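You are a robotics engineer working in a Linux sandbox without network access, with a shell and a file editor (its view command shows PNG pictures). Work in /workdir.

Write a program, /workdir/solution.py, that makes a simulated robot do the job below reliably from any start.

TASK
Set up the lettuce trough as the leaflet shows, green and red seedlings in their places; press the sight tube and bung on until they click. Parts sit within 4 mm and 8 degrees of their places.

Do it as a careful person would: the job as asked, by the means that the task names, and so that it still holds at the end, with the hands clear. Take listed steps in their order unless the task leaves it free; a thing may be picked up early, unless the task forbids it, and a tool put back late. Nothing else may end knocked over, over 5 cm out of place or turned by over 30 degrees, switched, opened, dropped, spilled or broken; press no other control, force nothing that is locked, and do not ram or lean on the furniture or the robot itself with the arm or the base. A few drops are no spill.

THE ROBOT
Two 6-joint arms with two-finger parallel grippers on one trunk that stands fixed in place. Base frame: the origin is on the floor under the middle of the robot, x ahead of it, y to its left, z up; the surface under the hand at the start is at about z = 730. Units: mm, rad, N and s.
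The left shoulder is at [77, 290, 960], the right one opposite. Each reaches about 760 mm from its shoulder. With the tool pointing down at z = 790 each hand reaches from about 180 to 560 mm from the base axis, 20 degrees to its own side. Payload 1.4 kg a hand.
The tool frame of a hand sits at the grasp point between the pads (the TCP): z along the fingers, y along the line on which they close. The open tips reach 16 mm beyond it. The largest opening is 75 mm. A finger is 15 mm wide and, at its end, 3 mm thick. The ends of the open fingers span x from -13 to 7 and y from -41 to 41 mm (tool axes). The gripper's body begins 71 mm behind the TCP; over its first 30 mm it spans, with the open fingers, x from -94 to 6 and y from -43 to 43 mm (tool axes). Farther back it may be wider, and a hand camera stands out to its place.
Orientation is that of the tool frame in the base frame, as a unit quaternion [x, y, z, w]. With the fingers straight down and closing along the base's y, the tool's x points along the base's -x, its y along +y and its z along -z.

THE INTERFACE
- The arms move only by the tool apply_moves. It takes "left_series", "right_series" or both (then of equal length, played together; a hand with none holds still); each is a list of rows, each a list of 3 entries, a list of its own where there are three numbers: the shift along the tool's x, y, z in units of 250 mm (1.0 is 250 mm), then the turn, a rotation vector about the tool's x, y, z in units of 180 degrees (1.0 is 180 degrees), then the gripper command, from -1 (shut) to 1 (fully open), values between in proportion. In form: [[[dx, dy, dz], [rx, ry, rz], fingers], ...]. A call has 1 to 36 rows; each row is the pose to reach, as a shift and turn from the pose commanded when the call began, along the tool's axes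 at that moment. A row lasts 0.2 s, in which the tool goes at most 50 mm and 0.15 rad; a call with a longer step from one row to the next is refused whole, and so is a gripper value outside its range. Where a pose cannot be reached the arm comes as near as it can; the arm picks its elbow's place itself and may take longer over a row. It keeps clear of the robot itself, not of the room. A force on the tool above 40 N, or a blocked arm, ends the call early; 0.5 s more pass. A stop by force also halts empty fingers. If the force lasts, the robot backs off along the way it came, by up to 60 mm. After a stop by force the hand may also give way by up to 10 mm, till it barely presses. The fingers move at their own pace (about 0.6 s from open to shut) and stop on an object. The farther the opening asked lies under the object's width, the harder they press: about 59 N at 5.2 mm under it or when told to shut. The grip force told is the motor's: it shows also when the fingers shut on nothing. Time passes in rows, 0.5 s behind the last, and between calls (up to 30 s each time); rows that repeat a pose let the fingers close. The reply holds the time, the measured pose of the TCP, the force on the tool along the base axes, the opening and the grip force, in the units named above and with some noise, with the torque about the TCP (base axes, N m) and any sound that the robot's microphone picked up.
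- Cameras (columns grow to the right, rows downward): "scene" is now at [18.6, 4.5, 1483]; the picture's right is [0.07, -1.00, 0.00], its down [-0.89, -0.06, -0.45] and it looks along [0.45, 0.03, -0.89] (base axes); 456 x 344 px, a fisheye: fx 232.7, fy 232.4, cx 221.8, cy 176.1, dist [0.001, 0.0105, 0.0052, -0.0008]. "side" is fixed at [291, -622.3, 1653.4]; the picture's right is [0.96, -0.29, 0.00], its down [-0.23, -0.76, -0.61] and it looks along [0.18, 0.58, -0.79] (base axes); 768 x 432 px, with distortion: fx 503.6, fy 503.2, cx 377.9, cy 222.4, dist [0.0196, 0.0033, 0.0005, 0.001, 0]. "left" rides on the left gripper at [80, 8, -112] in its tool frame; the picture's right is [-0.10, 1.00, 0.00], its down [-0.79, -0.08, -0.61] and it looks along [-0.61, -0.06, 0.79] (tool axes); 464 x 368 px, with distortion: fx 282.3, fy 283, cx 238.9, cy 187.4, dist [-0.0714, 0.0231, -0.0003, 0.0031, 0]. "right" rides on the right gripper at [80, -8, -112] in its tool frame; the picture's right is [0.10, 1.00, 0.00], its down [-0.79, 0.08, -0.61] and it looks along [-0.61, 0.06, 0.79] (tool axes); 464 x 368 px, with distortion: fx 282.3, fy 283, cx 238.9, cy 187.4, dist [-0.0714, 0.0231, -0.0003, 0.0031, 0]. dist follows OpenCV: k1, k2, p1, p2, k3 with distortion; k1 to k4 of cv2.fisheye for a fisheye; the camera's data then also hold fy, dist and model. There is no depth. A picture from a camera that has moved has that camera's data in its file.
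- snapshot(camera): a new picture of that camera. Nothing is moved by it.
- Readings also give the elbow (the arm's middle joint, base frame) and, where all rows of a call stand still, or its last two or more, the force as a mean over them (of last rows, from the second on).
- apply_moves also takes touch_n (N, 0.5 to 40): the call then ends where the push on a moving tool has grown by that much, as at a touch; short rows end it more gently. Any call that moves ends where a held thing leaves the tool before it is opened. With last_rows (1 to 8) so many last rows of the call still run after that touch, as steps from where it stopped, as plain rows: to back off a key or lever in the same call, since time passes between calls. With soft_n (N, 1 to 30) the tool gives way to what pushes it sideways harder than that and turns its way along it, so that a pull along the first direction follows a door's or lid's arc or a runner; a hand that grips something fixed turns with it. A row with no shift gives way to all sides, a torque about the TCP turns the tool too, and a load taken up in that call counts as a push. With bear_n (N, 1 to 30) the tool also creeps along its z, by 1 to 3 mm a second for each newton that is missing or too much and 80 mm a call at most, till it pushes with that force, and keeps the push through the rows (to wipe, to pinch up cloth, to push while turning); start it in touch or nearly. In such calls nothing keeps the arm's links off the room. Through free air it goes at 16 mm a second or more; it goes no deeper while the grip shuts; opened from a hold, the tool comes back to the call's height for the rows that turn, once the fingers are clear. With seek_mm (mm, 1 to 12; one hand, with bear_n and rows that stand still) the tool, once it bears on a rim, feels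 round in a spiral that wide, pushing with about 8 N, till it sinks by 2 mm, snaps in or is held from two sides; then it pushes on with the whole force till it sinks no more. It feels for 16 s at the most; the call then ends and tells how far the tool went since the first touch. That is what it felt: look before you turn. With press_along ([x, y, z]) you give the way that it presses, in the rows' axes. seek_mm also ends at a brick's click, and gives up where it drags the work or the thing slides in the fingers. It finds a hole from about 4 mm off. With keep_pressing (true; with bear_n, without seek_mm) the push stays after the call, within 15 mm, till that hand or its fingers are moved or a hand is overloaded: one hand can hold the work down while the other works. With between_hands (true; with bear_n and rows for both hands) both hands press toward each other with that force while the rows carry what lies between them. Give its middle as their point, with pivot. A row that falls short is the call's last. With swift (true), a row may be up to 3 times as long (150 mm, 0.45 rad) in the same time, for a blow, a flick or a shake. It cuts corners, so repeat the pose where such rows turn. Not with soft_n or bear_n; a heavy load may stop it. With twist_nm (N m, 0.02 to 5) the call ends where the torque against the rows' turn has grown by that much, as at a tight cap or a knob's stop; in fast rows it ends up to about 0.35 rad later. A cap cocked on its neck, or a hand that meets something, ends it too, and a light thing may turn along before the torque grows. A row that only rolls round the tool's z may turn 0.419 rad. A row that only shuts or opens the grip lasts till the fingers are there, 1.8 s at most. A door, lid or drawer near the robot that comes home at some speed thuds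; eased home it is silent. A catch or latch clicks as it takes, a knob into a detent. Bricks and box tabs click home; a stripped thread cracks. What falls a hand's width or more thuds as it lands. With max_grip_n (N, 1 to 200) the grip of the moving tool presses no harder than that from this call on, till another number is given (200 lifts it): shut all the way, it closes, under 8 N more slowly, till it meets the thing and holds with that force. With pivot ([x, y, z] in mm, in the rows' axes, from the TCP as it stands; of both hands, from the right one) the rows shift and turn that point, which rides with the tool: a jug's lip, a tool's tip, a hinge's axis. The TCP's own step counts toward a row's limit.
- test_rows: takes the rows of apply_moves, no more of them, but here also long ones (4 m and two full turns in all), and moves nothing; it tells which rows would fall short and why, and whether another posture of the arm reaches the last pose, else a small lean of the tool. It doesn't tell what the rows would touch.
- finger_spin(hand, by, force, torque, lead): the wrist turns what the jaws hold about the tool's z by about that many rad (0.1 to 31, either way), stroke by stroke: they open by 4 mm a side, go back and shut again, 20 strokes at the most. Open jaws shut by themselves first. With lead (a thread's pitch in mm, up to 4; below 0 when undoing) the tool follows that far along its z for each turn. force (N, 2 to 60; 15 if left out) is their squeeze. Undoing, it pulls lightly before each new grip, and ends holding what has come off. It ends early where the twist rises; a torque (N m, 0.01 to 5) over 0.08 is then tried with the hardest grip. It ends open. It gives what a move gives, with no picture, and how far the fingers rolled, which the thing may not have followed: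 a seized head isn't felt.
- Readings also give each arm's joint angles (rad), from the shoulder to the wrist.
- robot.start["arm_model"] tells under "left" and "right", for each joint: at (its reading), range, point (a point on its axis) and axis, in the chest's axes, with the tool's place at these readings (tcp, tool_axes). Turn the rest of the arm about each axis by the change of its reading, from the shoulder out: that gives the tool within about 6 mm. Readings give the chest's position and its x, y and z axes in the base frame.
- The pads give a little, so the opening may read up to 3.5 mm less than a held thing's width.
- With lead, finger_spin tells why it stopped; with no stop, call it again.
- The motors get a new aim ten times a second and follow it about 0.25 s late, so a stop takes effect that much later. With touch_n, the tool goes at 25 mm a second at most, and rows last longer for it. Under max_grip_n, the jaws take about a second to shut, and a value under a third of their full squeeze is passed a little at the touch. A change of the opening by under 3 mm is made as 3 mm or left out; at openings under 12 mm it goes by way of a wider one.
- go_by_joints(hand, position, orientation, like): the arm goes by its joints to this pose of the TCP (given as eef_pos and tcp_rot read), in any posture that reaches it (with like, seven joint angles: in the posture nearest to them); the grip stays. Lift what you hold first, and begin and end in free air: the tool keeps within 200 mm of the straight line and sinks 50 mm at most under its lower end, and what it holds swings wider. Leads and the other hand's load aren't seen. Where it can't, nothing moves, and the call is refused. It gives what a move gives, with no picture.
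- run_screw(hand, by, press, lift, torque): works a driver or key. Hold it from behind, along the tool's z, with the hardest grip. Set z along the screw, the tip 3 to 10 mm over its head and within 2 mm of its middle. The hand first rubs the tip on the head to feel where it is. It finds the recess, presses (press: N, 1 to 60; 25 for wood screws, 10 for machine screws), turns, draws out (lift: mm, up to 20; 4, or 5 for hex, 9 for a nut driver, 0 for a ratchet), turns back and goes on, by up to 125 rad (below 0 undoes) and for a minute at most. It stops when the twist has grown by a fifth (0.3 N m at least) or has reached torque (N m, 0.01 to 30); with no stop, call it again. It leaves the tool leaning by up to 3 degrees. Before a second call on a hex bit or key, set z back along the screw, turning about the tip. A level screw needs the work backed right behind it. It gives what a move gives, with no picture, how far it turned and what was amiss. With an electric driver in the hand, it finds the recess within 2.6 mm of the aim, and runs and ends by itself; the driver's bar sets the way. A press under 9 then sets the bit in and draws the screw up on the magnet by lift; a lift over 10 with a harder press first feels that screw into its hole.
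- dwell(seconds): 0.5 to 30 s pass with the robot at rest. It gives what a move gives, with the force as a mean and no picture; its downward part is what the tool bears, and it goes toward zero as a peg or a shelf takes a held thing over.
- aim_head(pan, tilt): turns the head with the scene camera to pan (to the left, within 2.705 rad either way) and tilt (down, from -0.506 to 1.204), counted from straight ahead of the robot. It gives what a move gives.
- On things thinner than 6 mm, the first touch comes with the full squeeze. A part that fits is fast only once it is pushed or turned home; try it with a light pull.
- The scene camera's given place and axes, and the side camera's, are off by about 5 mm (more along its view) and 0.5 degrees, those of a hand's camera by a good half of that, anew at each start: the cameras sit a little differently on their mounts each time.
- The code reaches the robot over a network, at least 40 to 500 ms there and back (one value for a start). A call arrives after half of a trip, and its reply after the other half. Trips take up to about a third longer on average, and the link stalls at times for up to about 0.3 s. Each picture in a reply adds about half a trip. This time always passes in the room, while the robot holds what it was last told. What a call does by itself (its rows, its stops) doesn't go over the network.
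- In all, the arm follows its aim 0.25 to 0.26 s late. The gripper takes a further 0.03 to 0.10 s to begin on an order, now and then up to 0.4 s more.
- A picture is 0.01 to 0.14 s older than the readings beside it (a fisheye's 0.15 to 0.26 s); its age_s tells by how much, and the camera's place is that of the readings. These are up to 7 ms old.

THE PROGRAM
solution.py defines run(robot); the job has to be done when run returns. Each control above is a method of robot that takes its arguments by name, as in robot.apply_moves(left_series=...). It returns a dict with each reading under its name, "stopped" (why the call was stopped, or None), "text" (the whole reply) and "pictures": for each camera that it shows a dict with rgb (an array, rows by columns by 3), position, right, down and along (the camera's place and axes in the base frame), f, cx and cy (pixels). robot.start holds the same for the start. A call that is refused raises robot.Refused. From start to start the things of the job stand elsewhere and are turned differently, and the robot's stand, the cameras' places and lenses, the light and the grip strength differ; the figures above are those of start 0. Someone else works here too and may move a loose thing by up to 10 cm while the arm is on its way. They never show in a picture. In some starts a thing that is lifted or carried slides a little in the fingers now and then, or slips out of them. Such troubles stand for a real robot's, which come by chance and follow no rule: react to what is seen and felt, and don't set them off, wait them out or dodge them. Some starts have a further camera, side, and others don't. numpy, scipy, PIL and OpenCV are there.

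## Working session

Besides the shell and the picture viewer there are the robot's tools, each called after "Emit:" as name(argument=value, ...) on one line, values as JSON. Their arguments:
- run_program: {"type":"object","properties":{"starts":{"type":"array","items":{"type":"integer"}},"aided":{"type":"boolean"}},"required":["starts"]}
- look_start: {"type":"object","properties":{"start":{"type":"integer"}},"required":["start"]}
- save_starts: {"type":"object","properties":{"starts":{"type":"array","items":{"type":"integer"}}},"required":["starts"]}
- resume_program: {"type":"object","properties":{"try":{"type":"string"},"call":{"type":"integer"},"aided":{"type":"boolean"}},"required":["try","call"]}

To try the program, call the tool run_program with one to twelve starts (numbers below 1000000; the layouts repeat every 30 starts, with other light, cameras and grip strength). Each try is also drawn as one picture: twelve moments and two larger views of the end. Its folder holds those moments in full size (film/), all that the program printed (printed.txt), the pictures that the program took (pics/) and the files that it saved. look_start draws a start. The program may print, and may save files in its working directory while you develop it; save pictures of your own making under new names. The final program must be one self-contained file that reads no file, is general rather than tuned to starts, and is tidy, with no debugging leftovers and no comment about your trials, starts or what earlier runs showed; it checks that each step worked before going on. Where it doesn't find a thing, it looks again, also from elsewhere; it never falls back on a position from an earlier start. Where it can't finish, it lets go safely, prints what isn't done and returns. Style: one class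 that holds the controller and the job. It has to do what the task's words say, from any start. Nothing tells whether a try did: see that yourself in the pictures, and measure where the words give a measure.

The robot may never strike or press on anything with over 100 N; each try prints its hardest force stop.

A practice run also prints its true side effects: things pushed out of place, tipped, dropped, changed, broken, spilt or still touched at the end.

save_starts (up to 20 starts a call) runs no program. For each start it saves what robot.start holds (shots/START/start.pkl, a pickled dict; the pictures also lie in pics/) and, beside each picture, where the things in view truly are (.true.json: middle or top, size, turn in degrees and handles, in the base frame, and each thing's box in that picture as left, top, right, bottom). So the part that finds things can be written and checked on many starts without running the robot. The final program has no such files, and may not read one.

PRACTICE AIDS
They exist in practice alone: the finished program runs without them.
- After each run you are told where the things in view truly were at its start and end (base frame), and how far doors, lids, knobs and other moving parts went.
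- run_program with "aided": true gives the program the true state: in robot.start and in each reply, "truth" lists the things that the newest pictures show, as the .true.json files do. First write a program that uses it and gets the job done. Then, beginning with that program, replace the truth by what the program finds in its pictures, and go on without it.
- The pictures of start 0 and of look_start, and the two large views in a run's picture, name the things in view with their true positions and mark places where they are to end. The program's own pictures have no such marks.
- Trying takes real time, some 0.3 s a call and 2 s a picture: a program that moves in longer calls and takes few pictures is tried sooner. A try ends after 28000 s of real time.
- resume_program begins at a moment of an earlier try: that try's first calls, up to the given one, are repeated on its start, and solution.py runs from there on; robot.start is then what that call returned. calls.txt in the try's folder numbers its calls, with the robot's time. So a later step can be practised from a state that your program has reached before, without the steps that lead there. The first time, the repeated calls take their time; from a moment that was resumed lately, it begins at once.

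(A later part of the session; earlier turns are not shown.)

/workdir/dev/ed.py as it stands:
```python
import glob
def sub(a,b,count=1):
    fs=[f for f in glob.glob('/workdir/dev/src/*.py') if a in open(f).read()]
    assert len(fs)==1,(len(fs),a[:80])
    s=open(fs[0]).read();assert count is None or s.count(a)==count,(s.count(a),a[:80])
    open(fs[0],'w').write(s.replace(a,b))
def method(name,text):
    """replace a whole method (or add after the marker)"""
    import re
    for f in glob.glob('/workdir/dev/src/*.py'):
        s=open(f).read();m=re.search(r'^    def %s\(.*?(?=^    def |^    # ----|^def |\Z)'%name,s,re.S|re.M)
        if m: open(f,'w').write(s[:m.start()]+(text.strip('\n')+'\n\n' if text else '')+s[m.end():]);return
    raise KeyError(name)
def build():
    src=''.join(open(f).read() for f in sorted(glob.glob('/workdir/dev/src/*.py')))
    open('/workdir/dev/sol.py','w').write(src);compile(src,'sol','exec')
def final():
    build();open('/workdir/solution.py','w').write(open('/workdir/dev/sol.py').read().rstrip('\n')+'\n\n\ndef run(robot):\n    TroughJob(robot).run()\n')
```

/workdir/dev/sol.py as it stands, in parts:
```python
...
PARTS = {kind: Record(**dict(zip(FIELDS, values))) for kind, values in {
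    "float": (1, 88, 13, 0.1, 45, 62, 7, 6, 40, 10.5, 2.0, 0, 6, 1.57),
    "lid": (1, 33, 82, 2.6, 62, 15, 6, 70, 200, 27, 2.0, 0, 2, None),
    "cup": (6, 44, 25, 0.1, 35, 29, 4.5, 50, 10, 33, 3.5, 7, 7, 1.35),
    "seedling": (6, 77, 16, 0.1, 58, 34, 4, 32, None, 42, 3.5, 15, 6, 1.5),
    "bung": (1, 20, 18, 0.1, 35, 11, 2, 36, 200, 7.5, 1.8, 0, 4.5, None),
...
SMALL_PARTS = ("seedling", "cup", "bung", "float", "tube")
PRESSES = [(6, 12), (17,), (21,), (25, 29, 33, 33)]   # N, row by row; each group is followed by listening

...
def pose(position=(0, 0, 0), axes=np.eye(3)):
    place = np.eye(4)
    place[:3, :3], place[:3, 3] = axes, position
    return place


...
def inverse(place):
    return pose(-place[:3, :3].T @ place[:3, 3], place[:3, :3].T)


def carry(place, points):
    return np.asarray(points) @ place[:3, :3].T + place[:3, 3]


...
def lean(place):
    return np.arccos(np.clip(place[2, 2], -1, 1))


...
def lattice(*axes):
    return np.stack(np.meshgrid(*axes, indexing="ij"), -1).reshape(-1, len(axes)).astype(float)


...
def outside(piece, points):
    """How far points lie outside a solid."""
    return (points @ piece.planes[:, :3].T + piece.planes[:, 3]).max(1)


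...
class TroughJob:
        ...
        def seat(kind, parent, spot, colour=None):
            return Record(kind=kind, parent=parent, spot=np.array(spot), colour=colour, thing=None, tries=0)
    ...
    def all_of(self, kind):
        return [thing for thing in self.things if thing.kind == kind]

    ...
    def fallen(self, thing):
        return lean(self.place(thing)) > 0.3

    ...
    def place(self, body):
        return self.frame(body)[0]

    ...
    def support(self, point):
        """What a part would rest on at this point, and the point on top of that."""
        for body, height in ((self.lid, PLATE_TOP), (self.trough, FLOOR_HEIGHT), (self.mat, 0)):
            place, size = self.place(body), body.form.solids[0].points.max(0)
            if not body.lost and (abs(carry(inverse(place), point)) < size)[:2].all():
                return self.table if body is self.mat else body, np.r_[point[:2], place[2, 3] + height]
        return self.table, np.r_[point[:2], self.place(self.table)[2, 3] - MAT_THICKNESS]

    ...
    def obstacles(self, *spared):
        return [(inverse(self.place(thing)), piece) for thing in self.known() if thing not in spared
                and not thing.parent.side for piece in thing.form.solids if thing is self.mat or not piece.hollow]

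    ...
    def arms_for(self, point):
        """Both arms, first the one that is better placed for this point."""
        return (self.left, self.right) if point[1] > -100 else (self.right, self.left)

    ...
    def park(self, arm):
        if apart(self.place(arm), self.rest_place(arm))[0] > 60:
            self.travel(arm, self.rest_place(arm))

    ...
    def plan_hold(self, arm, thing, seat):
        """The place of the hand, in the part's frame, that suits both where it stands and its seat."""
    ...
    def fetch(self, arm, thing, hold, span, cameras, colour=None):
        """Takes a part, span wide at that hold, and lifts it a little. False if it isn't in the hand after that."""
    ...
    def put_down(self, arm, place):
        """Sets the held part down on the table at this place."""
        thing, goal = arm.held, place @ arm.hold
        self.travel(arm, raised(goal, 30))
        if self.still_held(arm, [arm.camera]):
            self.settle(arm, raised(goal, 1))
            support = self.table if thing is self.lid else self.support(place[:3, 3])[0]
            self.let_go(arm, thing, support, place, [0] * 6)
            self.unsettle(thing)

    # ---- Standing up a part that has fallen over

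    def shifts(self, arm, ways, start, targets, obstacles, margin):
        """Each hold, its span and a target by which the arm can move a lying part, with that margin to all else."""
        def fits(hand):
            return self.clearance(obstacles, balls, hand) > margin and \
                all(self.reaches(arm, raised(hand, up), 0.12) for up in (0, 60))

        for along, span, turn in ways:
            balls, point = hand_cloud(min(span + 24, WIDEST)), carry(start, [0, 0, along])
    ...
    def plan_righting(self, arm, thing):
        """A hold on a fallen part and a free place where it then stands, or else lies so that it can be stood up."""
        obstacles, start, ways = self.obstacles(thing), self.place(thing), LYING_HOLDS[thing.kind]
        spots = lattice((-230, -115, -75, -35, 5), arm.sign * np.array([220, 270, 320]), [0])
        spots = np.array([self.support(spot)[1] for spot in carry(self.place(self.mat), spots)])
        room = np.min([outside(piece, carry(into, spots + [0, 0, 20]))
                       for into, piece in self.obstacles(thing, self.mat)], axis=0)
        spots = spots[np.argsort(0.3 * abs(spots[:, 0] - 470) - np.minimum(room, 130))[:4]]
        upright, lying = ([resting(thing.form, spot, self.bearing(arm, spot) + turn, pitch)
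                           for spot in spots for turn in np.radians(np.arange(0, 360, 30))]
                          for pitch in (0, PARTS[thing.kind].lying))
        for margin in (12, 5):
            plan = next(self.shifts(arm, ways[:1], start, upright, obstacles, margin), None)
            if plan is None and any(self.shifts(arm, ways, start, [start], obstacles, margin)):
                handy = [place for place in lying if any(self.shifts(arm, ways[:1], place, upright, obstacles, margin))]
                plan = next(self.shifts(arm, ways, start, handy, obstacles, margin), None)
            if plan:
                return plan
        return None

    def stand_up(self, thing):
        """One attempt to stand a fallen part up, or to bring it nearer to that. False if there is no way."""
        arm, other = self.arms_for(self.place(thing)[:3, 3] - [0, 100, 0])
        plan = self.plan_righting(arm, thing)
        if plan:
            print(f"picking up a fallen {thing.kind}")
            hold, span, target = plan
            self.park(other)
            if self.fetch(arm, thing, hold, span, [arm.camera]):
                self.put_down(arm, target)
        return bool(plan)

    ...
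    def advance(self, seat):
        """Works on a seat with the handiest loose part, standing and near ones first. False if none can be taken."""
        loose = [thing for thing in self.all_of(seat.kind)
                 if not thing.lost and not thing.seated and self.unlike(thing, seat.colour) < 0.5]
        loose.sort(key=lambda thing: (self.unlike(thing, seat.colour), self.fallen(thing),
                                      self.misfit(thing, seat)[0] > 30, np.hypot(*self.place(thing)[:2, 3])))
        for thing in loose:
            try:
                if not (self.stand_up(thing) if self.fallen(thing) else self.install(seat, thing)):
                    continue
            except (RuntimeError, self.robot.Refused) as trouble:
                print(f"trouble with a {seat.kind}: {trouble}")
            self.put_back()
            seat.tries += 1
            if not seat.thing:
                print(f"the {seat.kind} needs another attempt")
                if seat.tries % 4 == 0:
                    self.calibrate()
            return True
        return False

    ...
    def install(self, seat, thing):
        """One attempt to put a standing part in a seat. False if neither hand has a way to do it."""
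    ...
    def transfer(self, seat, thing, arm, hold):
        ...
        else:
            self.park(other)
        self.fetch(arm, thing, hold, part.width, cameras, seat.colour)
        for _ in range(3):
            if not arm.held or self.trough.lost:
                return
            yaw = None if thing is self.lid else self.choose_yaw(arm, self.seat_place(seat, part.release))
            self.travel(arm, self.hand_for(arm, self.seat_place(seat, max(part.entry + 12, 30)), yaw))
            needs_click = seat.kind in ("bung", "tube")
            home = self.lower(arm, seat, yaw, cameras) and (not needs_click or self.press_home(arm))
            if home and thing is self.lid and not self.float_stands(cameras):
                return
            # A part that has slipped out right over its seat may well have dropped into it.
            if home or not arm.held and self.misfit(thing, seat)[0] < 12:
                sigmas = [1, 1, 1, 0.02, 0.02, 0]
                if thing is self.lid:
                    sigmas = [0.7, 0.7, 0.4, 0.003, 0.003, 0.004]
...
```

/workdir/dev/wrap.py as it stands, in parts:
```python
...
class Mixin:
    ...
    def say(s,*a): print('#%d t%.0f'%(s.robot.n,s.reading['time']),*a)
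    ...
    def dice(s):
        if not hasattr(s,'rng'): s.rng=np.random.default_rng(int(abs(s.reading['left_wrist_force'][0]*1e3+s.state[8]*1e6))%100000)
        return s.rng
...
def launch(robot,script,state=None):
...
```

View /tmp/a.png

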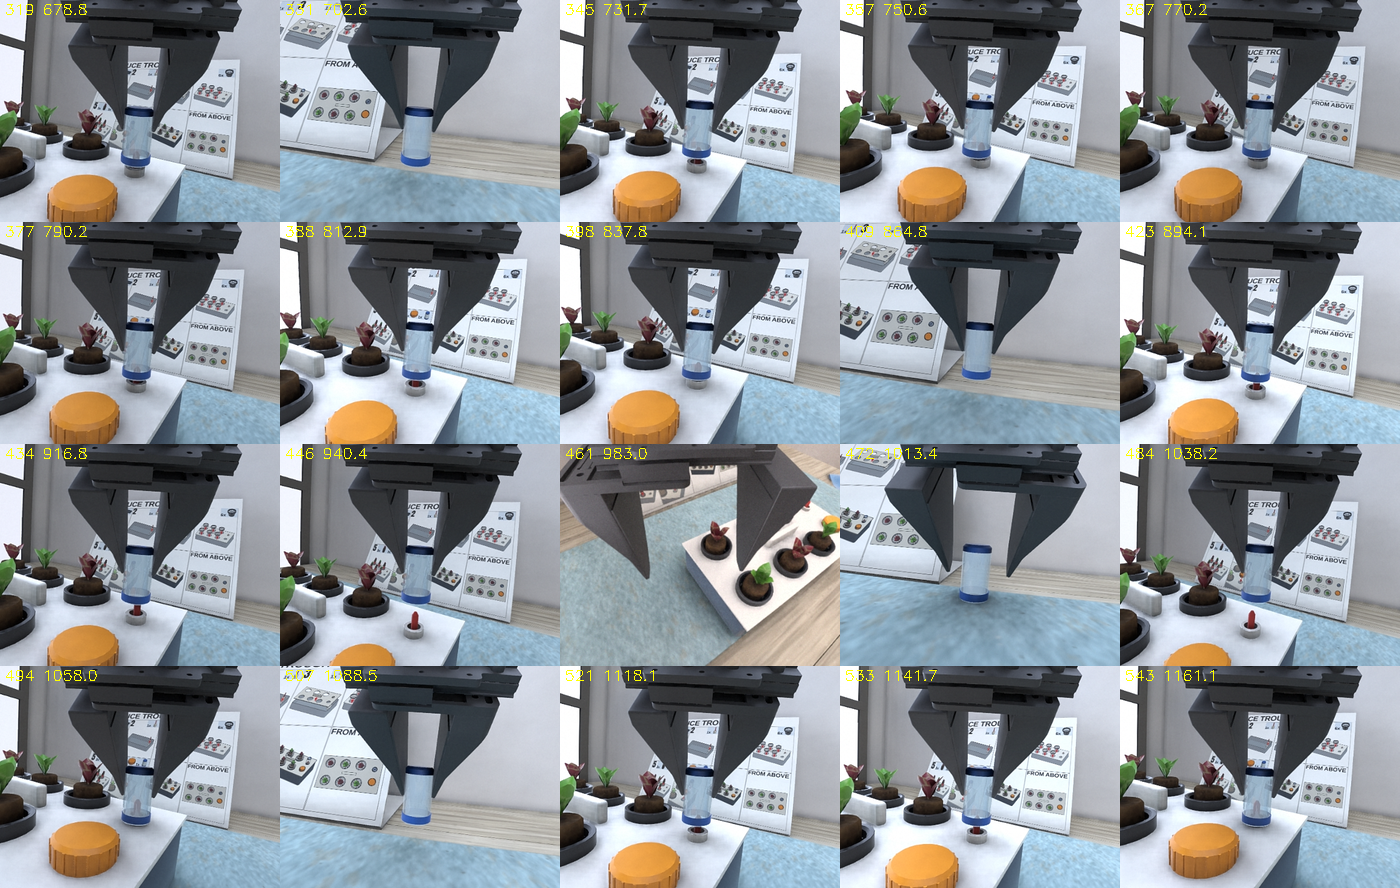

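```bash
cd /workdir/dev; python3 - <<'E'
from ed import *
sub('''    # ---- Standing up a part that has fallen over
''','''    # ---- Standing up a part that has fallen over, or fetching one from afar

    def free_spots(self, arm, thing):
        """The handiest few spots on an arm's side that have room for setting a part down."""
        spots = lattice((-230, -115, -75, -35, 5), arm.sign * np.array([220, 270, 320]), [0])
        spots = np.array([self.support(spot)[1] for spot in carry(self.place(self.mat), spots)])
        room = np.min([outside(piece, carry(into, spots + [0, 0, 20]))
                       for into, piece in self.obstacles(thing, self.mat)], axis=0)
        return spots[np.argsort(0.3 * abs(spots[:, 0] - 470) - np.minimum(room, 130))[:4]]
''')
sub('''        spots = lattice((-230, -115, -75, -35, 5), arm.sign * np.array([220, 270, 320]), [0])
        spots = np.array([self.support(spot)[1] for spot in carry(self.place(self.mat), spots)])
        room = np.min([outside(piece, carry(into, spots + [0, 0, 20]))
                       for into, piece in self.obstacles(thing, self.mat)], axis=0)
        spots = spots[np.argsort(0.3 * abs(spots[:, 0] - 470) - np.minimum(room, 130))[:4]]
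        upright, lying''','''        spots = self.free_spots(arm, thing)
        upright, lying''')
method('stand_up','''
    def plan_nearer(self, arm, thing):
        """A hold and a nearer place for a standing part that the hand could only press home at too much of a slant."""
        start = self.place(thing)
        for spot in self.free_spots(arm, thing) if thing.kind in PUSH_FITS else []:
            target = pose(spot, start[:3, :3])
            hold = self.plan_hold(arm, thing, target)
            if hold is not None:
                return (hold, PARTS[thing.kind].width, target) if np.pi - lean(start @ hold) > MOST_SLANT else None
        return None

    def rearrange(self, thing):
        """One attempt to set a fallen or distant part down in a better way. False if there is no need or no way."""
        arm, other = self.arms_for(self.place(thing)[:3, 3] - [0, 100, 0])
        plan = self.plan_righting(arm, thing) if self.fallen(thing) else self.plan_nearer(arm, thing)
        if plan:
            print(f"picking up a {'fallen' if self.fallen(thing) else 'distant'} {thing.kind}")
            hold, span, target = plan
            self.park(other)
            if self.fetch(arm, thing, hold, span, [arm.camera]):
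                self.put_down(arm, target)
        return bool(plan)
''')
sub('''                if not (self.stand_up(thing) if self.fallen(thing) else self.install(seat, thing)):
''','''                if not (self.rearrange(thing) or not self.fallen(thing) and self.install(seat, thing)):
''')
sub('''seat.kind in ("bung", "tube")''','''seat.kind in PUSH_FITS''')
sub('''PRESSES = [''','''PUSH_FITS, MOST_SLANT = ("bung", "tube"), np.radians(36.5)
PRESSES = [''')
build()
E
grep -h "PLAN \(tube\|bung\|floa\)" ../runs/0[4-7]*_start*/trace.txt | grep -v None | sed 's/.*PLAN //' | tr -d '[]' | awk '{k=$1" "$8; n[k]++; x[k]+=$2} END{for(k in n) print k, n[k], int(x[k]/n[k])}' | sort -k1,1 -k2,2n | column -c 160
cat > farther.py <<'E'
import sys
sys.path.insert(0,'/workdir/dev')
from wrap import *
import wrap
class Far(wrap.Job):
    done=()
    def advance(s,seat):
        if seat.kind in ('tube','bung','float') and seat.kind not in s.done:
            thing=s.all_of(seat.kind)[0]
            if not thing.lost and not s.fallen(thing):
                s.done=[*s.done,seat.kind];arm,other=s.arms_for(s.place(thing)[:3,3]);s.park(other);rng=s.dice()
                for _ in range(20):
                    P=carry(inverse(s.place(s.mat)),s.place(thing)[:3,3])
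                    target=pose([rng.uniform(125,152)-P[0],rng.uniform(-40,40)-25*(seat.kind=='float'),0])@s.place(thing)
                    hold=s.plan_hold(arm,thing,target)
                    if hold is not None: break
                if hold is not None and s.fetch(arm,thing,hold,PARTS[seat.kind].width,[arm.camera]):
                    s.put_down(arm,target);s.say('INJECT far',seat.kind,target[:3,3]);s.park(arm)
                return True
        return super().advance(seat)
def script(j):
    j.__class__=Far;j.run()
E
cat > ../solution.py <<'E'
import sys
sys.path.insert(0,'/workdir/dev')
from farther import *
def run(robot): launch(robot,script)
E
python3 -c "import farther"; awk 'length>120' sol.py
```

```text
bash: column: command not found
```

```bash
cd /workdir/dev; grep -h "PLAN \(tube\|bung\|floa\)" ../runs/0[4-7]*_start*/trace.txt | grep -v None | sed 's/.*PLAN //' | tr -d '[]' | awk '{k=$1" "$8; n[k]++; x[k]+=$2} END{for(k in n) print k, n[k], int(x[k]/n[k])}' | sort -k1,1 -k2,2n | tr '\n' ';'
```

```text
bung 23 2 637;bung 26 30 643;bung 29 29 649;bung 32 7 656;bung 35 2 685;bung 41 2 725;float 20 1 348;float 23 1 607;float 29 1 621;float 32 10 642;float 35 45 646;float 38 29 657;float 41 9 664;float 44 2 700;float 47 1 723;tube 20 17 466;tube 23 4 467;tube 26 2 640;tube 29 4 640;tube 32 15 645;tube 35 9 657;tube 38 5 662;
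```

Emit:
run_program(starts=[1,2,3,8,10,13], aided=true)

```text
start 1: the program ran to its end; ended at 2647 s after 1418 calls; force stops 0; side effects: none; picture: runs/075_start1/film.png
truly, at the start (base frame, mm): lettuce trough middle [478.0, 32.0, 773.0], turned -90.0 degrees; level float middle [634.0, -204.0, 783.0], turned -90.0 degrees; trough lid middle [652.0, 31.0, 755.0], turned -90.0 degrees; net cup middle [456.0, 267.0, 761.0], turned -90.0 degrees; green lettuce seedling middle [453.0, -278.0, 777.0], turned -90.0 degrees; net cup middle [456.0, 342.0, 761.0], turned -90.0 degrees; red lettuce seedling middle [454.0, -203.0, 777.0], turned -40.0 degrees; net cup middle [456.0, 417.0, 761.0], turned -90.0 degrees; green lettuce seedling middle [533.0, -279.0, 777.0], turned 10.0 degrees; net cup middle [536.0, 266.0, 761.0], turned -90.0 degrees; red lettuce seedling middle [453.0, -353.0, 777.0], turned 60.0 degrees; net cup middle [536.0, 341.0, 761.0], turned -90.0 degrees; green lettuce seedling middle [533.0, -354.0, 777.0], turned 110.0 degrees; net cup middle [536.0, 416.0, 761.0], turned -90.0 degrees; red lettuce seedling middle [534.0, -204.0, 777.0], turned 160.0 degrees; sight tube middle [633.0, -279.0, 762.0], turned -90.0 degrees
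truly, at the end (base frame, mm): lettuce trough middle [468.0, 29.0, 773.0], turned -94.0 degrees; level float middle [489.0, -91.0, 787.0], turned -77.0 degrees; trough lid middle [468.0, 29.0, 816.0], turned -94.0 degrees; net cup middle [509.0, -22.0, 798.0], turned -144.0 degrees; green lettuce seedling middle [514.0, 57.0, 818.0], turned -54.0 degrees; net cup middle [515.0, 56.0, 798.0], turned -135.0 degrees; red lettuce seedling middle [519.0, 133.0, 818.0], turned -11.0 degrees; net cup middle [421.0, -15.0, 798.0], turned -147.0 degrees; green lettuce seedling middle [419.0, -15.0, 818.0], turned 52.0 degrees; net cup middle [520.0, 133.0, 798.0], turned -118.0 degrees; red lettuce seedling middle [427.0, 62.0, 818.0], turned 117.0 degrees; net cup middle [426.0, 63.0, 798.0], turned -139.0 degrees; green lettuce seedling middle [433.0, 140.0, 818.0], turned 164.0 degrees; net cup middle [431.0, 140.0, 798.0], turned -127.0 degrees; red lettuce seedling middle [508.0, -22.0, 818.0], turned 179.0 degrees; sight tube middle [489.0, -91.0, 834.0], turned -83.0 degrees
SUM lid 0.0/0 float1 0.7/0 cup6 1.0/0 red3 0.8/0 green3 1.9/0 tube1 0.7/0
 real 3454 sim 2647 calls 1418

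start 2: the program ran to its end; ended at 844 s after 364 calls; force stops 0; side effects: none; picture: runs/075_start2/film.png
truly, at the start (base frame, mm): lettuce trough middle [480.0, 43.0, 773.0], turned -90.0 degrees; level float middle [638.0, -192.0, 783.0], turned -90.0 degrees; trough lid middle [654.0, 43.0, 755.0], turned -90.0 degrees; net cup middle [456.0, 277.0, 761.0], turned -90.0 degrees; green lettuce seedling middle [458.0, -268.0, 777.0], turned -90.0 degrees; net cup middle [456.0, 352.0, 761.0], turned -90.0 degrees; red lettuce seedling middle [458.0, -193.0, 777.0], turned -40.0 degrees; net cup middle [456.0, 427.0, 761.0], turned -90.0 degrees; green lettuce seedling middle [538.0, -267.0, 777.0], turned 10.0 degrees; net cup middle [536.0, 278.0, 761.0], turned -90.0 degrees; red lettuce seedling middle [459.0, -343.0, 777.0], turned 60.0 degrees; net cup middle [536.0, 353.0, 761.0], turned -90.0 degrees; green lettuce seedling middle [539.0, -342.0, 777.0], turned 110.0 degrees; net cup middle [536.0, 428.0, 761.0], turned -90.0 degrees; red lettuce seedling middle [538.0, -192.0, 777.0], turned 160.0 degrees; sight tube middle [638.0, -267.0, 762.0], turned -90.0 degrees
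truly, at the end (base frame, mm): lettuce trough middle [480.0, 43.0, 773.0], turned -90.0 degrees; level float middle [510.0, -75.0, 787.0], turned -57.0 degrees; trough lid middle [479.0, 43.0, 816.0], turned -90.0 degrees; net cup middle [523.0, -4.0, 798.0], turned -141.0 degrees; green lettuce seedling middle [524.0, 74.0, 818.0], turned -56.0 degrees; net cup middle [523.0, 75.0, 798.0], turned -146.0 degrees; red lettuce seedling middle [522.0, 151.0, 818.0], turned -11.0 degrees; net cup middle [435.0, -4.0, 798.0], turned -146.0 degrees; green lettuce seedling middle [435.0, 153.0, 818.0], turned 55.0 degrees; net cup middle [522.0, 151.0, 798.0], turned -140.0 degrees; red lettuce seedling middle [435.0, 75.0, 818.0], turned 110.0 degrees; net cup middle [434.0, 73.0, 798.0], turned -138.0 degrees; green lettuce seedling middle [436.0, -3.0, 818.0], turned 152.0 degrees; net cup middle [433.0, 152.0, 798.0], turned -126.0 degrees; red lettuce seedling middle [522.0, -5.0, 818.0], turned 179.0 degrees; sight tube middle [510.0, -74.0, 834.0], turned -64.0 degrees
SUM lid 1.0/0 float1 1.0/0 cup6 2.2/0 red3 2.0/0 green3 2.2/0 tube1 1.4/0
 real 868 sim 844 calls 364

start 3: the program ran to its end; ended at 2172 s after 1202 calls; force stops 0; side effects: none; picture: runs/075_start3/film.png
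truly, at the start (base frame, mm): lettuce trough middle [488.0, 30.0, 773.0], turned -90.0 degrees; level float middle [645.0, -205.0, 783.0], turned -90.0 degrees; trough lid middle [662.0, 30.0, 755.0], turned -90.0 degrees; net cup middle [465.0, 265.0, 761.0], turned -90.0 degrees; green lettuce seedling middle [465.0, -280.0, 777.0], turned -90.0 degrees; net cup middle [465.0, 340.0, 761.0], turned -90.0 degrees; red lettuce seedling middle [465.0, -205.0, 777.0], turned -40.0 degrees; net cup middle [465.0, 415.0, 761.0], turned -90.0 degrees; green lettuce seedling middle [545.0, -280.0, 777.0], turned 10.0 degrees; net cup middle [545.0, 265.0, 761.0], turned -90.0 degrees; red lettuce seedling middle [465.0, -355.0, 777.0], turned 60.0 degrees; net cup middle [545.0, 340.0, 761.0], turned -90.0 degrees; green lettuce seedling middle [545.0, -355.0, 777.0], turned 110.0 degrees; net cup middle [545.0, 415.0, 761.0], turned -90.0 degrees; red lettuce seedling middle [545.0, -205.0, 777.0], turned 160.0 degrees; sight tube middle [645.0, -280.0, 762.0], turned -90.0 degrees
truly, at the end (base frame, mm): lettuce trough middle [475.0, 27.0, 773.0], turned -90.0 degrees; level float middle [505.0, -90.0, 787.0], turned -54.0 degrees; trough lid middle [474.0, 27.0, 816.0], turned -90.0 degrees; net cup middle [517.0, -21.0, 798.0], turned -141.0 degrees; green lettuce seedling middle [520.0, 58.0, 818.0], turned -57.0 degrees; net cup middle [519.0, 57.0, 798.0], turned -133.0 degrees; red lettuce seedling middle [519.0, 133.0, 818.0], turned -10.0 degrees; net cup middle [431.0, -21.0, 798.0], turned -145.0 degrees; green lettuce seedling middle [432.0, 137.0, 818.0], turned 56.0 degrees; net cup middle [518.0, 134.0, 798.0], turned -139.0 degrees; red lettuce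 seedling middle [517.0, -22.0, 818.0], turned 99.0 degrees; net cup middle [430.0, 59.0, 798.0], turned -139.0 degrees; green lettuce seedling middle [431.0, -21.0, 818.0], turned 152.0 degrees; net cup middle [431.0, 136.0, 798.0], turned -126.0 degrees; red lettuce seedling middle [432.0, 58.0, 818.0], turned -169.0 degrees; sight tube middle [503.0, -91.0, 834.0], turned -68.0 degrees
SUM lid 1.0/0 float1 1.4/0 cup6 2.0/0 red3 2.2/0 green3 2.8/0 tube1 1.0/0
 real 2999 sim 2172 calls 1202

start 8: the program ran to its end; ended at 794 s after 364 calls; force stops 0; side effects: none; picture: runs/075_start8/film.png
truly, at the start (base frame, mm): lettuce trough middle [488.0, 30.0, 773.0], turned -90.0 degrees; level float middle [645.0, -205.0, 783.0], turned -90.0 degrees; trough lid middle [662.0, 30.0, 755.0], turned -90.0 degrees; net cup middle [465.0, 265.0, 761.0], turned -90.0 degrees; green lettuce seedling middle [465.0, -280.0, 777.0], turned -90.0 degrees; net cup middle [465.0, 340.0, 761.0], turned -90.0 degrees; red lettuce seedling middle [465.0, -205.0, 777.0], turned -40.0 degrees; net cup middle [465.0, 415.0, 761.0], turned -90.0 degrees; green lettuce seedling middle [545.0, -280.0, 777.0], turned 10.0 degrees; net cup middle [545.0, 265.0, 761.0], turned -90.0 degrees; red lettuce seedling middle [465.0, -355.0, 777.0], turned 60.0 degrees; net cup middle [545.0, 340.0, 761.0], turned -90.0 degrees; green lettuce seedling middle [545.0, -355.0, 777.0], turned 110.0 degrees; net cup middle [545.0, 415.0, 761.0], turned -90.0 degrees; red lettuce seedling middle [545.0, -205.0, 777.0], turned 160.0 degrees; sight tube middle [645.0, -280.0, 762.0], turned -90.0 degrees
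truly, at the end (base frame, mm): lettuce trough middle [485.0, 29.0, 773.0], turned -91.0 degrees; level float middle [514.0, -89.0, 787.0], turned -76.0 degrees; trough lid middle [485.0, 29.0, 816.0], turned -91.0 degrees; net cup middle [527.0, -21.0, 798.0], turned -142.0 degrees; green lettuce seedling middle [531.0, 59.0, 818.0], turned -56.0 degrees; net cup middle [530.0, 59.0, 798.0], turned -134.0 degrees; red lettuce seedling middle [531.0, 137.0, 818.0], turned -10.0 degrees; net cup middle [439.0, -18.0, 798.0], turned -147.0 degrees; green lettuce seedling middle [443.0, 139.0, 818.0], turned 56.0 degrees; net cup middle [530.0, 136.0, 798.0], turned -68.0 degrees; red lettuce seedling middle [442.0, 60.0, 818.0], turned 110.0 degrees; net cup middle [441.0, 59.0, 798.0], turned -138.0 degrees; green lettuce seedling middle [441.0, -17.0, 818.0], turned 151.0 degrees; net cup middle [443.0, 138.0, 798.0], turned -126.0 degrees; red lettuce seedling middle [527.0, -22.0, 818.0], turned 179.0 degrees; sight tube middle [513.0, -90.0, 834.0], turned -66.0 degrees
SUM lid 0.0/0 float1 1.2/0 cup6 1.7/0 red3 2.5/0 green3 1.7/0 tube1 0.5/0
 real 820 sim 793 calls 364

start 10: the program ran to its end; ended at 720 s after 342 calls; force stops 0; side effects: none; picture: runs/075_start10/film.png
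truly, at the start (base frame, mm): lettuce trough middle [473.0, 32.0, 773.0], turned -90.0 degrees; level float middle [631.0, -203.0, 783.0], turned -90.0 degrees; trough lid middle [647.0, 32.0, 755.0], turned -90.0 degrees; net cup middle [450.0, 267.0, 761.0], turned -90.0 degrees; green lettuce seedling middle [451.0, -278.0, 777.0], turned -90.0 degrees; net cup middle [450.0, 342.0, 761.0], turned -90.0 degrees; red lettuce seedling middle [451.0, -203.0, 777.0], turned -40.0 degrees; net cup middle [450.0, 417.0, 761.0], turned -90.0 degrees; green lettuce seedling middle [531.0, -278.0, 777.0], turned 10.0 degrees; net cup middle [530.0, 267.0, 761.0], turned -90.0 degrees; red lettuce seedling middle [451.0, -353.0, 777.0], turned 60.0 degrees; net cup middle [530.0, 342.0, 761.0], turned -90.0 degrees; green lettuce seedling middle [531.0, -353.0, 777.0], turned 110.0 degrees; net cup middle [530.0, 417.0, 761.0], turned -90.0 degrees; red lettuce seedling middle [531.0, -203.0, 777.0], turned 160.0 degrees; sight tube middle [631.0, -278.0, 762.0], turned -90.0 degrees
truly, at the end (base frame, mm): lettuce trough middle [473.0, 32.0, 773.0], turned -90.0 degrees; level float middle [503.0, -86.0, 787.0], turned -70.0 degrees; trough lid middle [473.0, 33.0, 816.0], turned -90.0 degrees; net cup middle [518.0, -16.0, 798.0], turned -144.0 degrees; green lettuce seedling middle [519.0, 62.0, 818.0], turned -56.0 degrees; net cup middle [518.0, 63.0, 798.0], turned -147.0 degrees; red lettuce seedling middle [518.0, 140.0, 818.0], turned -10.0 degrees; net cup middle [429.0, -14.0, 798.0], turned -147.0 degrees; green lettuce seedling middle [430.0, 142.0, 818.0], turned 56.0 degrees; net cup middle [517.0, 142.0, 798.0], turned -141.0 degrees; red lettuce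 seedling middle [431.0, 62.0, 818.0], turned 110.0 degrees; net cup middle [430.0, 63.0, 798.0], turned -139.0 degrees; green lettuce seedling middle [431.0, -15.0, 818.0], turned 152.0 degrees; net cup middle [428.0, 141.0, 798.0], turned -128.0 degrees; red lettuce seedling middle [518.0, -14.0, 818.0], turned 179.0 degrees; sight tube middle [503.0, -85.0, 834.0], turned -75.0 degrees
SUM lid 1.0/0 float1 1.0/0 cup6 1.4/0 red3 2.2/0 green3 2.2/0 tube1 0.0/0
 real 748 sim 720 calls 342

start 13: the program ran to its end; ended at 986 s after 431 calls; force stops 0; side effects: none; picture: runs/075_start13/film.png
truly, at the start (base frame, mm): lettuce trough middle [474.0, 40.0, 773.0], turned -89.0 degrees; level float middle [634.0, -192.0, 783.0], turned -89.0 degrees; trough lid middle [648.0, 43.0, 755.0], turned -89.0 degrees; net cup middle [448.0, 275.0, 761.0], turned -89.0 degrees; green lettuce seedling middle [456.0, -270.0, 777.0], turned -89.0 degrees; net cup middle [447.0, 350.0, 761.0], turned -89.0 degrees; red lettuce seedling middle [454.0, -195.0, 777.0], turned -39.0 degrees; net cup middle [446.0, 425.0, 761.0], turned -89.0 degrees; green lettuce seedling middle [536.0, -269.0, 777.0], turned 11.0 degrees; net cup middle [528.0, 276.0, 761.0], turned -89.0 degrees; red lettuce seedling middle [457.0, -345.0, 777.0], turned 61.0 degrees; net cup middle [527.0, 351.0, 761.0], turned -89.0 degrees; green lettuce seedling middle [537.0, -344.0, 777.0], turned 111.0 degrees; net cup middle [526.0, 426.0, 761.0], turned -89.0 degrees; red lettuce seedling middle [534.0, -194.0, 777.0], turned 161.0 degrees; sight tube middle [636.0, -267.0, 762.0], turned -89.0 degrees
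truly, at the end (base frame, mm): lettuce trough middle [474.0, 41.0, 773.0], turned -89.0 degrees; level float middle [506.0, -78.0, 787.0], turned -76.0 degrees; trough lid middle [473.0, 41.0, 816.0], turned -90.0 degrees; net cup middle [517.0, -6.0, 798.0], turned -141.0 degrees; green lettuce seedling middle [518.0, 71.0, 818.0], turned -55.0 degrees; net cup middle [428.0, 147.0, 798.0], turned -112.0 degrees; red lettuce seedling middle [516.0, 150.0, 818.0], turned -10.0 degrees; net cup middle [516.0, 150.0, 798.0], turned -126.0 degrees; green lettuce seedling middle [429.0, 147.0, 818.0], turned 58.0 degrees; net cup middle [516.0, 72.0, 798.0], turned -124.0 degrees; red lettuce seedling middle [429.0, 69.0, 818.0], turned 112.0 degrees; net cup middle [429.0, -7.0, 798.0], turned -147.0 degrees; green lettuce seedling middle [430.0, -7.0, 818.0], turned 154.0 degrees; net cup middle [429.0, 70.0, 798.0], turned -136.0 degrees; red lettuce seedling middle [518.0, -7.0, 818.0], turned -177.0 degrees; sight tube middle [504.0, -77.0, 834.0], turned -67.0 degrees
SUM lid 1.0/0 float1 2.3/0 cup6 1.6/0 red3 1.6/0 green3 1.9/0 tube1 0.3/0
 real 1100 sim 986 calls 431
```

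```bash
cd /workdir; for d in runs/075_start*; do echo "== $d"; grep -E "INJECT|picking|LOST|END.*FAILED|PLAN (floa|tube|bung)|slipped|trouble" $d/trace.txt | cut -c1-130 | awk 'NR<=26'; done
```

```text
== runs/075_start1
#19 t61 PLAN float [ 648.2 -198.2  735.9] yaw 10 tilt 47 room 16 real 83
#31 t89 INJECT far float [ 716.1 -219.1  735.9]
#32 t95 PLAN float [ 716.1 -219.1  735.9] yaw 7 tilt 47 room 15 real 110
#132 t273 ==== END 0 FAILED
#132 t273 PLAN float [ 719.4 -219.2  736. ] yaw 7 tilt 47 room 16 real 352
#233 t443 ==== END 0 FAILED
#233 t443 PLAN float [ 715.4 -220.5  736.4] yaw 7 tilt 47 room 15 real 586
#332 t602 ==== END 0 FAILED
#332 t602 PLAN float [ 711.8 -221.3  736.5] yaw 7 tilt 47 room 14 real 800
#443 t802 ==== END 0 FAILED
#443 t802 PLAN float [ 706.  -222.5  736.8] yaw 7 tilt 44 room 19 real 1077
#542 t975 ==== END 0 FAILED
#542 t975 PLAN float [ 705.3 -222.4  736.9] yaw 7 tilt 44 room 19 real 1337
#641 t1141 ==== END 0 FAILED
#641 t1141 PLAN float [ 702.1 -222.9  737. ] yaw 7 tilt 44 room 18 real 1595
#740 t1308 ==== END 0 FAILED
#740 t1308 PLAN float [ 698.1 -223.2  737.1] yaw 7 tilt 44 room 17 real 1856
#849 t1502 ==== END 0 FAILED
#849 t1502 PLAN float [ 690.  -223.6  736.9] yaw 7 tilt 44 room 18 real 2117
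#948 t1669 ==== END 0 FAILED
#948 t1669 PLAN float [ 689.4 -223.2  737. ] yaw 7 tilt 44 room 19 real 2352
the seedling has slipped out of the right hand
#1212 t2173 ==== END 10 FAILED
#1261 t2284 ==== END 13 FAILED no plan
picking up a fallen seedling
#1278 t2337 ==== END 13 FAILED
== runs/075_start10
#19 t57 PLAN float [ 643.7 -187.3  731.7] yaw 11 tilt 41 room 67 real 77
#31 t82 INJECT far float [ 704.3 -239.8  731.7]
#32 t89 PLAN float [ 704.3 -239.8  731.7] yaw 5 tilt 41 room 16 real 106
#266 t554 PLAN bung [635.7 318.1 738. ] yaw 2 tilt 47 room 16 real 570
#278 t579 INJECT far bung [712.4 288.4 738. ]
#279 t585 PLAN bung [712.4 288.4 738. ] yaw -1 tilt 47 room 16 real 597
picking up a distant bung
#293 t615 ==== END 14 FAILED
#293 t615 PLAN bung [488.1 365.5 737.9] yaw 9 tilt 20 room 17 real 624
#293 t615 PLAN bung [488.1 365.5 737.9] yaw 9 tilt 26 room 16 real 624
#314 t655 PLAN tube [ 644.1 -262.5  738. ] yaw 4 tilt 47 room 27 real 672
#316 t661 look right jump [ 0.1 -1.   0.7] 0.2 tube50:0.00 LOST tube 
#320 t681 PLAN tube [ 595.5 -222.5  738. ] yaw 8 tilt 23 room 28 real 699
#320 t681 PLAN tube [ 595.5 -222.5  738. ] yaw 8 tilt 23 room 28 real 699
== runs/075_start13
#19 t58 PLAN float [ 643.1 -191.   731.5] yaw 11 tilt 44 room 23 real 83
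#31 t84 INJECT far float [ 703.7 -210.7  731.5]
#32 t90 PLAN float [ 703.7 -210.7  731.5] yaw 8 tilt 44 room 18 real 109
the cup has slipped out of the left hand
#111 t240 ==== END 3 FAILED
#191 t474 ==== END 7 FAILED no plan
picking up a fallen cup
#207 t528 ==== END 7 FAILED
picking up a fallen cup
#219 t557 ==== END 7 FAILED
#329 t778 PLAN bung [635.7 314.7 741.8] yaw 1 tilt 41 room 16 real 853
#343 t806 INJECT far bung [697.2 307.2 741.8]
#344 t812 PLAN bung [697.2 307.2 741.8] yaw 1 tilt 41 room 16 real 886
picking up a distant bung
#358 t840 ==== END 14 FAILED
#358 t840 PLAN bung [488.8 362.7 741.8] yaw 8 tilt 20 room 17 real 913
#358 t840 PLAN bung [488.8 362.7 741.8] yaw 8 tilt 23 room 17 real 913
#381 t884 PLAN tube [ 642.4 -265.9  741.8] yaw 3 tilt 44 room 27 real 976
#393 t909 INJECT far tube [ 705.9 -300.3  741.8]
#394 t915 PLAN tube [ 705.9 -300.3  741.8] yaw -0 tilt 44 room 27 real 1006
picking up a distant tube
#406 t942 ==== END 15 FAILED
#406 t942 PLAN tube [ 455.3 -277.6  741.9] yaw 3 tilt 20 room 28 real 1037
#406 t942 PLAN tube [ 455.3 -277.6  741.9] yaw 3 tilt 20 room 28 real 1037
== runs/075_start2
#19 t61 PLAN float [ 656.9 -198.9  733.4] yaw 10 tilt 44 room 23 real 76
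#31 t91 INJECT far float [ 721.3 -247.5  733.4]
#32 t98 PLAN float [ 721.3 -247.5  733.4] yaw -7 tilt 44 room 16 real 105
#271 t626 PLAN bung [655.9 306.9 739.2] yaw 1 tilt 44 room 16 real 633
#283 t653 INJECT far bung [713.6 333.4 739.2]
#284 t660 PLAN bung [713.6 333.4 739.2] yaw 3 tilt 44 room 16 real 661
picking up a distant bung
#296 t689 ==== END 14 FAILED
#296 t689 PLAN bung [469.4 356.4 739.1] yaw 8 tilt 20 room 17 real 686
#296 t689 PLAN bung [469.4 356.4 739.1] yaw 8 tilt 26 room 17 real 686
#317 t734 PLAN tube [ 656.4 -274.   739. ] yaw 3 tilt 47 room 27 real 740
#329 t762 INJECT far tube [ 730.2 -290.2  739. ]
#330 t769 PLAN tube [ 730.2 -290.2  739. ] yaw 1 tilt 47 room 27 real 775
picking up a distant tube
#342 t799 ==== END 15 FAILED
#342 t799 PLAN tube [ 469.2 -283.6  739.1] yaw 2 tilt 20 room 28 real 807
#342 t799 PLAN tube [ 469.2 -283.6  739.1] yaw 2 tilt 20 room 28 real 807
== runs/075_start3
#15 t49 PLAN float [ 663.6 -196.6  728.8] yaw 10 tilt 47 room 16 real 72
#27 t76 INJECT far float [ 734.6 -244.4  728.8]
#28 t83 PLAN float [ 734.6 -244.4  728.8] yaw 29 tilt 50 room 16 real 103
#127 t256 ==== END 0 FAILED
#127 t256 PLAN float [ 738.6 -242.7  729.3] yaw 17 tilt 47 room 11 real 353
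#227 t409 ==== END 0 FAILED
#227 t409 PLAN float [ 738.2 -247.9  729.1] yaw 16 tilt 47 room 12 real 565
#327 t571 ==== END 0 FAILED
#327 t571 PLAN float [ 735.4 -248.4  728.7] yaw -8 tilt 47 room 12 real 801
#437 t757 ==== END 0 FAILED
#437 t757 PLAN float [ 730.7 -248.9  728.6] yaw -8 tilt 47 room 12 real 1067
#537 t920 ==== END 0 FAILED
#537 t920 PLAN float [ 730.7 -248.9  728.5] yaw -8 tilt 47 room 12 real 1335
#637 t1076 ==== END 0 FAILED
#637 t1076 PLAN float [ 728.2 -247.   728.6] yaw -7 tilt 44 room 16 real 1583
#738 t1237 ==== END 0 FAILED
#738 t1237 PLAN float [ 726.3 -245.2  728.6] yaw -7 tilt 44 room 15 real 1849
#848 t1428 ==== END 0 FAILED
#848 t1428 PLAN float [ 735.  -242.7  728.6] yaw 29 tilt 50 room 17 real 2119
#850 t1434 look right jump [ 0.   0.5 -0.9] 0.3 floa42:0.06 LOST float 
#850 t1434 ==== END 0 FAILED
#854 t1475 PLAN float [ 703.2 -238.9  731.8] yaw 5 tilt 41 room 17 real 2204
#878 t1527 ==== END 1 FAILED
#1101 t1962 PLAN bung [661.6 308.3 736.7] yaw 1 tilt 44 room 16 real 2766
#1113 t1987 INJECT far bung [725.2 344.  736.7]
#1114 t1993 PLAN bung [725.2 344.  736.7] yaw 4 tilt 44 room 16 real 2793
== runs/075_start8
#19 t59 PLAN float [ 657.2 -210.   732.1] yaw 9 tilt 44 room 22 real 75
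#31 t85 INJECT far float [ 711.3 -210.1  732.1]
#32 t92 PLAN float [ 711.3 -210.1  732.1] yaw 8 tilt 41 room 14 real 102
#266 t582 PLAN bung [657.5 295.7 739.8] yaw -0 tilt 47 room 16 real 595
#278 t608 INJECT far bung [732.5 272.3 739.8]
#279 t614 PLAN bung [732.5 272.3 739.8] yaw -2 tilt 47 room 16 real 620
picking up a distant bung
#291 t643 ==== END 14 FAILED
#291 t643 PLAN bung [471.2 345.6 739.7] yaw 6 tilt 20 room 17 real 645
#291 t643 PLAN bung [471.2 345.6 739.7] yaw 6 tilt 29 room 17 real 645
#314 t687 PLAN tube [ 656.3 -284.9  739.6] yaw 1 tilt 47 room 27 real 694
#326 t713 INJECT far tube [ 730.7 -253.9  739.6]
#327 t720 PLAN tube [ 730.7 -253.9  739.6] yaw 4 tilt 47 room 27 real 722
picking up a distant tube
#339 t748 ==== END 15 FAILED
#339 t748 PLAN tube [ 469.  -294.3  739.6] yaw 1 tilt 20 room 28 real 751
#339 t748 PLAN tube [ 469.  -294.3  739.6] yaw 1 tilt 20 room 28 real 751
```

```bash
cd /workdir; cp dev/bak/solution_v6.py solution.py; sed -n '/^#32 /,/^#62 /p' runs/075_start1/trace.txt | cut -c1-200 | sed 's/lag \[.*//' | head -60; echo; sed -n '/^#28 /,/^#52 /p' runs/075_start3/trace.txt | cut -c1-200 | sed 's/lag \[.*//' | head -40
```

```text
#32 t95 travel right [ 260.  -450.   977.3] off [-1.6  2.4  2.9] w 36.0
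#32 t95 ==== STEP 0 float None [  30. -118.    4.]
MARK s00_032 call 32
#32 t95 PLAN float [ 716.1 -219.1  735.9] yaw 7 tilt 47 room 15 real 110
#33 t103 travel right [ 709.3 -219.9  857.5] off [-0.7 -0.  -5.1] w 30.0
#34 t103 look right jump [ 0.7  0.9 -0.7] 0.2   | float true [ 226. -257.   44.] tilt 0 err [ 4.6  2.7 -1.4] lean 0.0
#35 t106 settle right off [ 0.4 -1.1  0.3] ang 0.1 
#36 t106 look right jump [ 0.5 -1.4  2. ] 0.2 floa84:0.77  | float true [ 226. -257.   44.] tilt 0 err [ 3.6  2.  -1.4] lean 0.0
#37 t109 fingers (0, 40) w 5.0 f 52.0
#38 t111 slide right off [ 0.6 -0.4 -6.2] F [2.1, 0.0, -0.4] w 5.0
#39 t111 look right jump [-0.   0.2  0.2] 0.2 floa65:0.67  | float true [ 226. -258.   67.] tilt 1 err [2.9 1.7 0.2] lean 1.9
#40 t120 travel right [515.  -83.3 848.8] off [-3.8 -1.2 -2.8] w 5.0
#41 t120 look right jump [-0.6 -1.1  0.1] 0.4 floa46:0.91  | float true [  25. -123.   75.] tilt 1 err [0.7 0.8 1. ] lean 1.0
#41 t120 misfit float [-4.7 -4.8 28. ] lean 1.0 
#42 t123 settle right off [-2.1 -1.8 -3. ] ang 0.7 
#43 t123 look right jump [0.5 0.6 0.1] 0.2 floa36:1.00  | float true [  28. -120.   62.] tilt 1 err [ 1.1 -0.   1.2] lean 0.4
#43 t123 misfit float [-1.2 -2.3 15.2] lean 0.4 
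#44 t126 settle right off [-0.2  0.4 -1.1] ang 0.1 
#45 t126 look right jump [ 0.3 -0.3  0.5] 0.1 floa40:1.00  | float true [  30. -118.   64.] tilt 2 err [-0.   0.1  0.8] lean 0.2
#45 t126 misfit float [ 0.1  0.1 16.8] lean 0.2 
#46 t129 slide right off [0.3 0.3 9.9] F [-5.2, -2.3, 6.8] w 5.0
#47 t129 look right jump [0.9 0.  0.6] 0.1 floa33:0.97  | float true [  30. -118.   58.] tilt 2 err [1.2 0.5 0.9] lean 0.5
#47 t129 misfit float [ 1.5  0.7 10.9] lean 0.5 
#48 t137 rubbed
#49 t137 look right jump [-0.1  0.7  0.4] 0.2 floa26:0.96  | float true [  28.1 -118.5   52. ] tilt 0 err [-3.8 -1.2  1.3] lean 1.2
#49 t137 misfit float [-6.6 -2.   5.3] lean 1.2 
#50 t140 settle right off [ 0.5  0.2 -2.6] ang 0.3 
#51 t140 look right jump [ 0.1 -0.5  0.4] 0.3 floa39:1.00  | float true [  36.1 -118.4   62. ] tilt 1 err [-5.4 -0.3  1.7] lean 0.1
#51 t140 misfit float [ 0.6 -0.7 15.7] lean 0.1 
#52 t143 slide right off [ 7.7 -0.1 12.9] F [-2.3, -1.0, 4.2] w 5.0
#53 t143 look right jump [ 0.4 -0.1  0.8] 0.2 floa42:0.98  | float true [  43.  -114.3   61. ] tilt 3 err [-4.4 -0.3  1.4] lean 2.1
#53 t143 misfit float [10.1  4.1 14.4] lean 2.1 
#54 t152 rubbed
#55 t152 look right jump [0.1 1.2 0.2] 0.2 floa26:0.96  | float true [  28.1 -118.5   52. ] tilt 0 err [-5.  -1.4  1.2] lean 1.7
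#55 t152 misfit float [-8.1 -2.4  5.3] lean 1.7 
#56 t155 settle right off [-0.5 -0.1 -2. ] ang 0.1 
#57 t155 look right jump [ 0.1 -0.1  0.5] 0.2 floa41:1.00  | float true [  35.1 -117.4   62. ] tilt 1 err [-5.2 -1.4  2.1] lean 0.2
#57 t155 misfit float [-0.3 -0.9 16.1] lean 0.2 
#58 t157 slide right off [ 6.2 -1.3 13.3] F [-2.2, -0.4, 3.5] w 5.0
#59 t157 look right jump [0.6 0.7 0.9] 0.2 floa42:0.98  | float true [  43.  -113.3   61. ] tilt 3 err [-5.3 -1.9  1.8] lean 2.0
#59 t157 misfit float [ 9.   3.5 14.8] lean 2.0 
#60 t160 settle right off [-0.7 -1.4 -1.2] ang 0.3 
#61 t160 look right jump [0.1 0.1 0.1] 0.2 floa40:1.00  | float true [  35.1 -118.4   63. ] tilt 1 err [-5.  -1.2  1.5] lean 0.2
#61 t160 misfit float [-0.  -1.7 16.5] lean 0.2 
#62 t163 slide right off [ 7.3 -0.7 13.5] F [-2.0, -0.6, 4.0] w 5.0

#28 t83 travel right [ 260.  -450.   970.6] off [-1.6  1.1  2. ] w 36.0
#28 t83 ==== STEP 0 float None [  30. -118.    4.]
MARK s00_028 call 28
#28 t83 PLAN float [ 734.6 -244.4  728.8] yaw 29 tilt 50 room 16 real 103
#29 t91 travel right [ 728.  -248.1  850.1] off [-1.6 -1.2 -1.3] w 29.9
#30 t91 look right jump [ 1.7  1.1 -2.4] 0.2   | float true [ 230. -282.   44.] tilt 0 err [ 2.3  1.5 -1.7] lean 0.0
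#31 t94 settle right off [ 0.3 -1.3  1.2] ang 0.1 
#32 t94 look right jump [2.3 0.7 1.1] 0.3 tube25:0.72  | float true [ 230. -282.   44.] tilt 0 err [ 2.4  1.5 -1.7] lean 0.0
#33 t96 fingers (0, 40) w 4.9 f 51.8
#34 t98 slide right off [-1.4  0.5 -6.8] F [-0.4, -0.3, -0.9] w 4.9
#35 t98 look right jump [ 0.3  0.1 -0.8] 0.1 floa66:0.83  | float true [ 229. -283.   67.] tilt 0 err [ 1.3  1.  -0.9] lean 1.4
#36 t107 travel right [531.1 -81.8 842.6] off [-2.4 -1.1 -2.8] w 4.9
#37 t107 look right jump [ 0.9 -0.6 -0.8] 0.4 trou79:0.80 floa49:0.98  | float true [  29. -121.   72.] tilt 1 err [-0.5  0.4  1.2] lean 0.9
#37 t107 misfit float [-2.  -3.  25.2] lean 0.9 
#38 t110 settle right off [ 0.2 -0.8 -1.3] ang 0.2 
#39 t110 look right jump [ 1.  -0.1  0.1] 0.1 floa41:1.00 seed9:0.67  | float true [  32. -119.   63.] tilt 1 err [-0.6  0.4  1. ] lean 0.1
#39 t110 misfit float [ 1.5 -0.6 16. ] lean 0.1 
#40 t112 slide right off [ 1.8 -0.7 11.6] F [-5.3, -1.6, 7.1] w 4.9
#41 t112 look right jump [1.1 0.3 0.3] 0.1 floa36:1.00 seed8:0.50  | float true [  33. -118.   60.] tilt 1 err [0.4 0.6 0. ] lean 0.8
#41 t112 misfit float [ 4.   0.7 12. ] lean 0.8 
#42 t121 rubbed
#43 t121 look right jump [-0.1  0.6 -0.2] 0.2 trou88:0.67 floa18:1.00  | float true [  30.1 -118.5   50. ] tilt 1 err [-5.5 -1.1  0.7] lean 1.3
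#43 t121 misfit float [-6.3 -2.1  2.7] lean 1.3 
#44 t124 settle right off [-0.4  0.8 -1.5] ang 0.0 
#45 t124 look right jump [ 0.7 -0.   0. ] 0.1 floa42:1.00  | float true [  35.  -116.4   63. ] tilt 0 err [-5.2 -1.   0.8] lean 0.1
#45 t124 misfit float [-0.3  0.5 15.8] lean 0.1 
#46 t126 slide right off [ 8.7  0.6 13.3] F [-1.6, -0.9, 2.8] w 4.9
#47 t126 look right jump [0.7 0.6 0.4] 0.1 floa41:1.00  | float true [  45.  -112.2   61. ] tilt 3 err [-5.3 -0.5  0.9] lean 2.5
#47 t126 misfit float [11.4  6.1 13.9] lean 2.5 
#48 t134 rubbed
#49 t134 look right jump [-0.1  0.4 -0.3] 0.2 trou89:0.69 floa19:1.00  | float true [  29.1 -118.5   50. ] tilt 1 err [-6.3 -1.7  0.7] lean 1.9
#49 t134 misfit float [-8.6 -2.8  2.8] lean 1.9 
#50 t137 settle right off [-1.2  0.3 -0.7] ang 0.2 
#51 t137 look right jump [ 0.5  0.4 -0.2] 0.1 trou84:0.70 floa42:1.00  | float true [  35.  -116.4   63. ] tilt 0 err [-5.8 -1.5  1.4] lean 0.3
#51 t137 misfit float [-1.   0.  16.4] lean 0.3 
#52 t139 slide right off [ 8.3  0.4 13.5] F [-2.1, -0.7, 2.7] w 4.9
```

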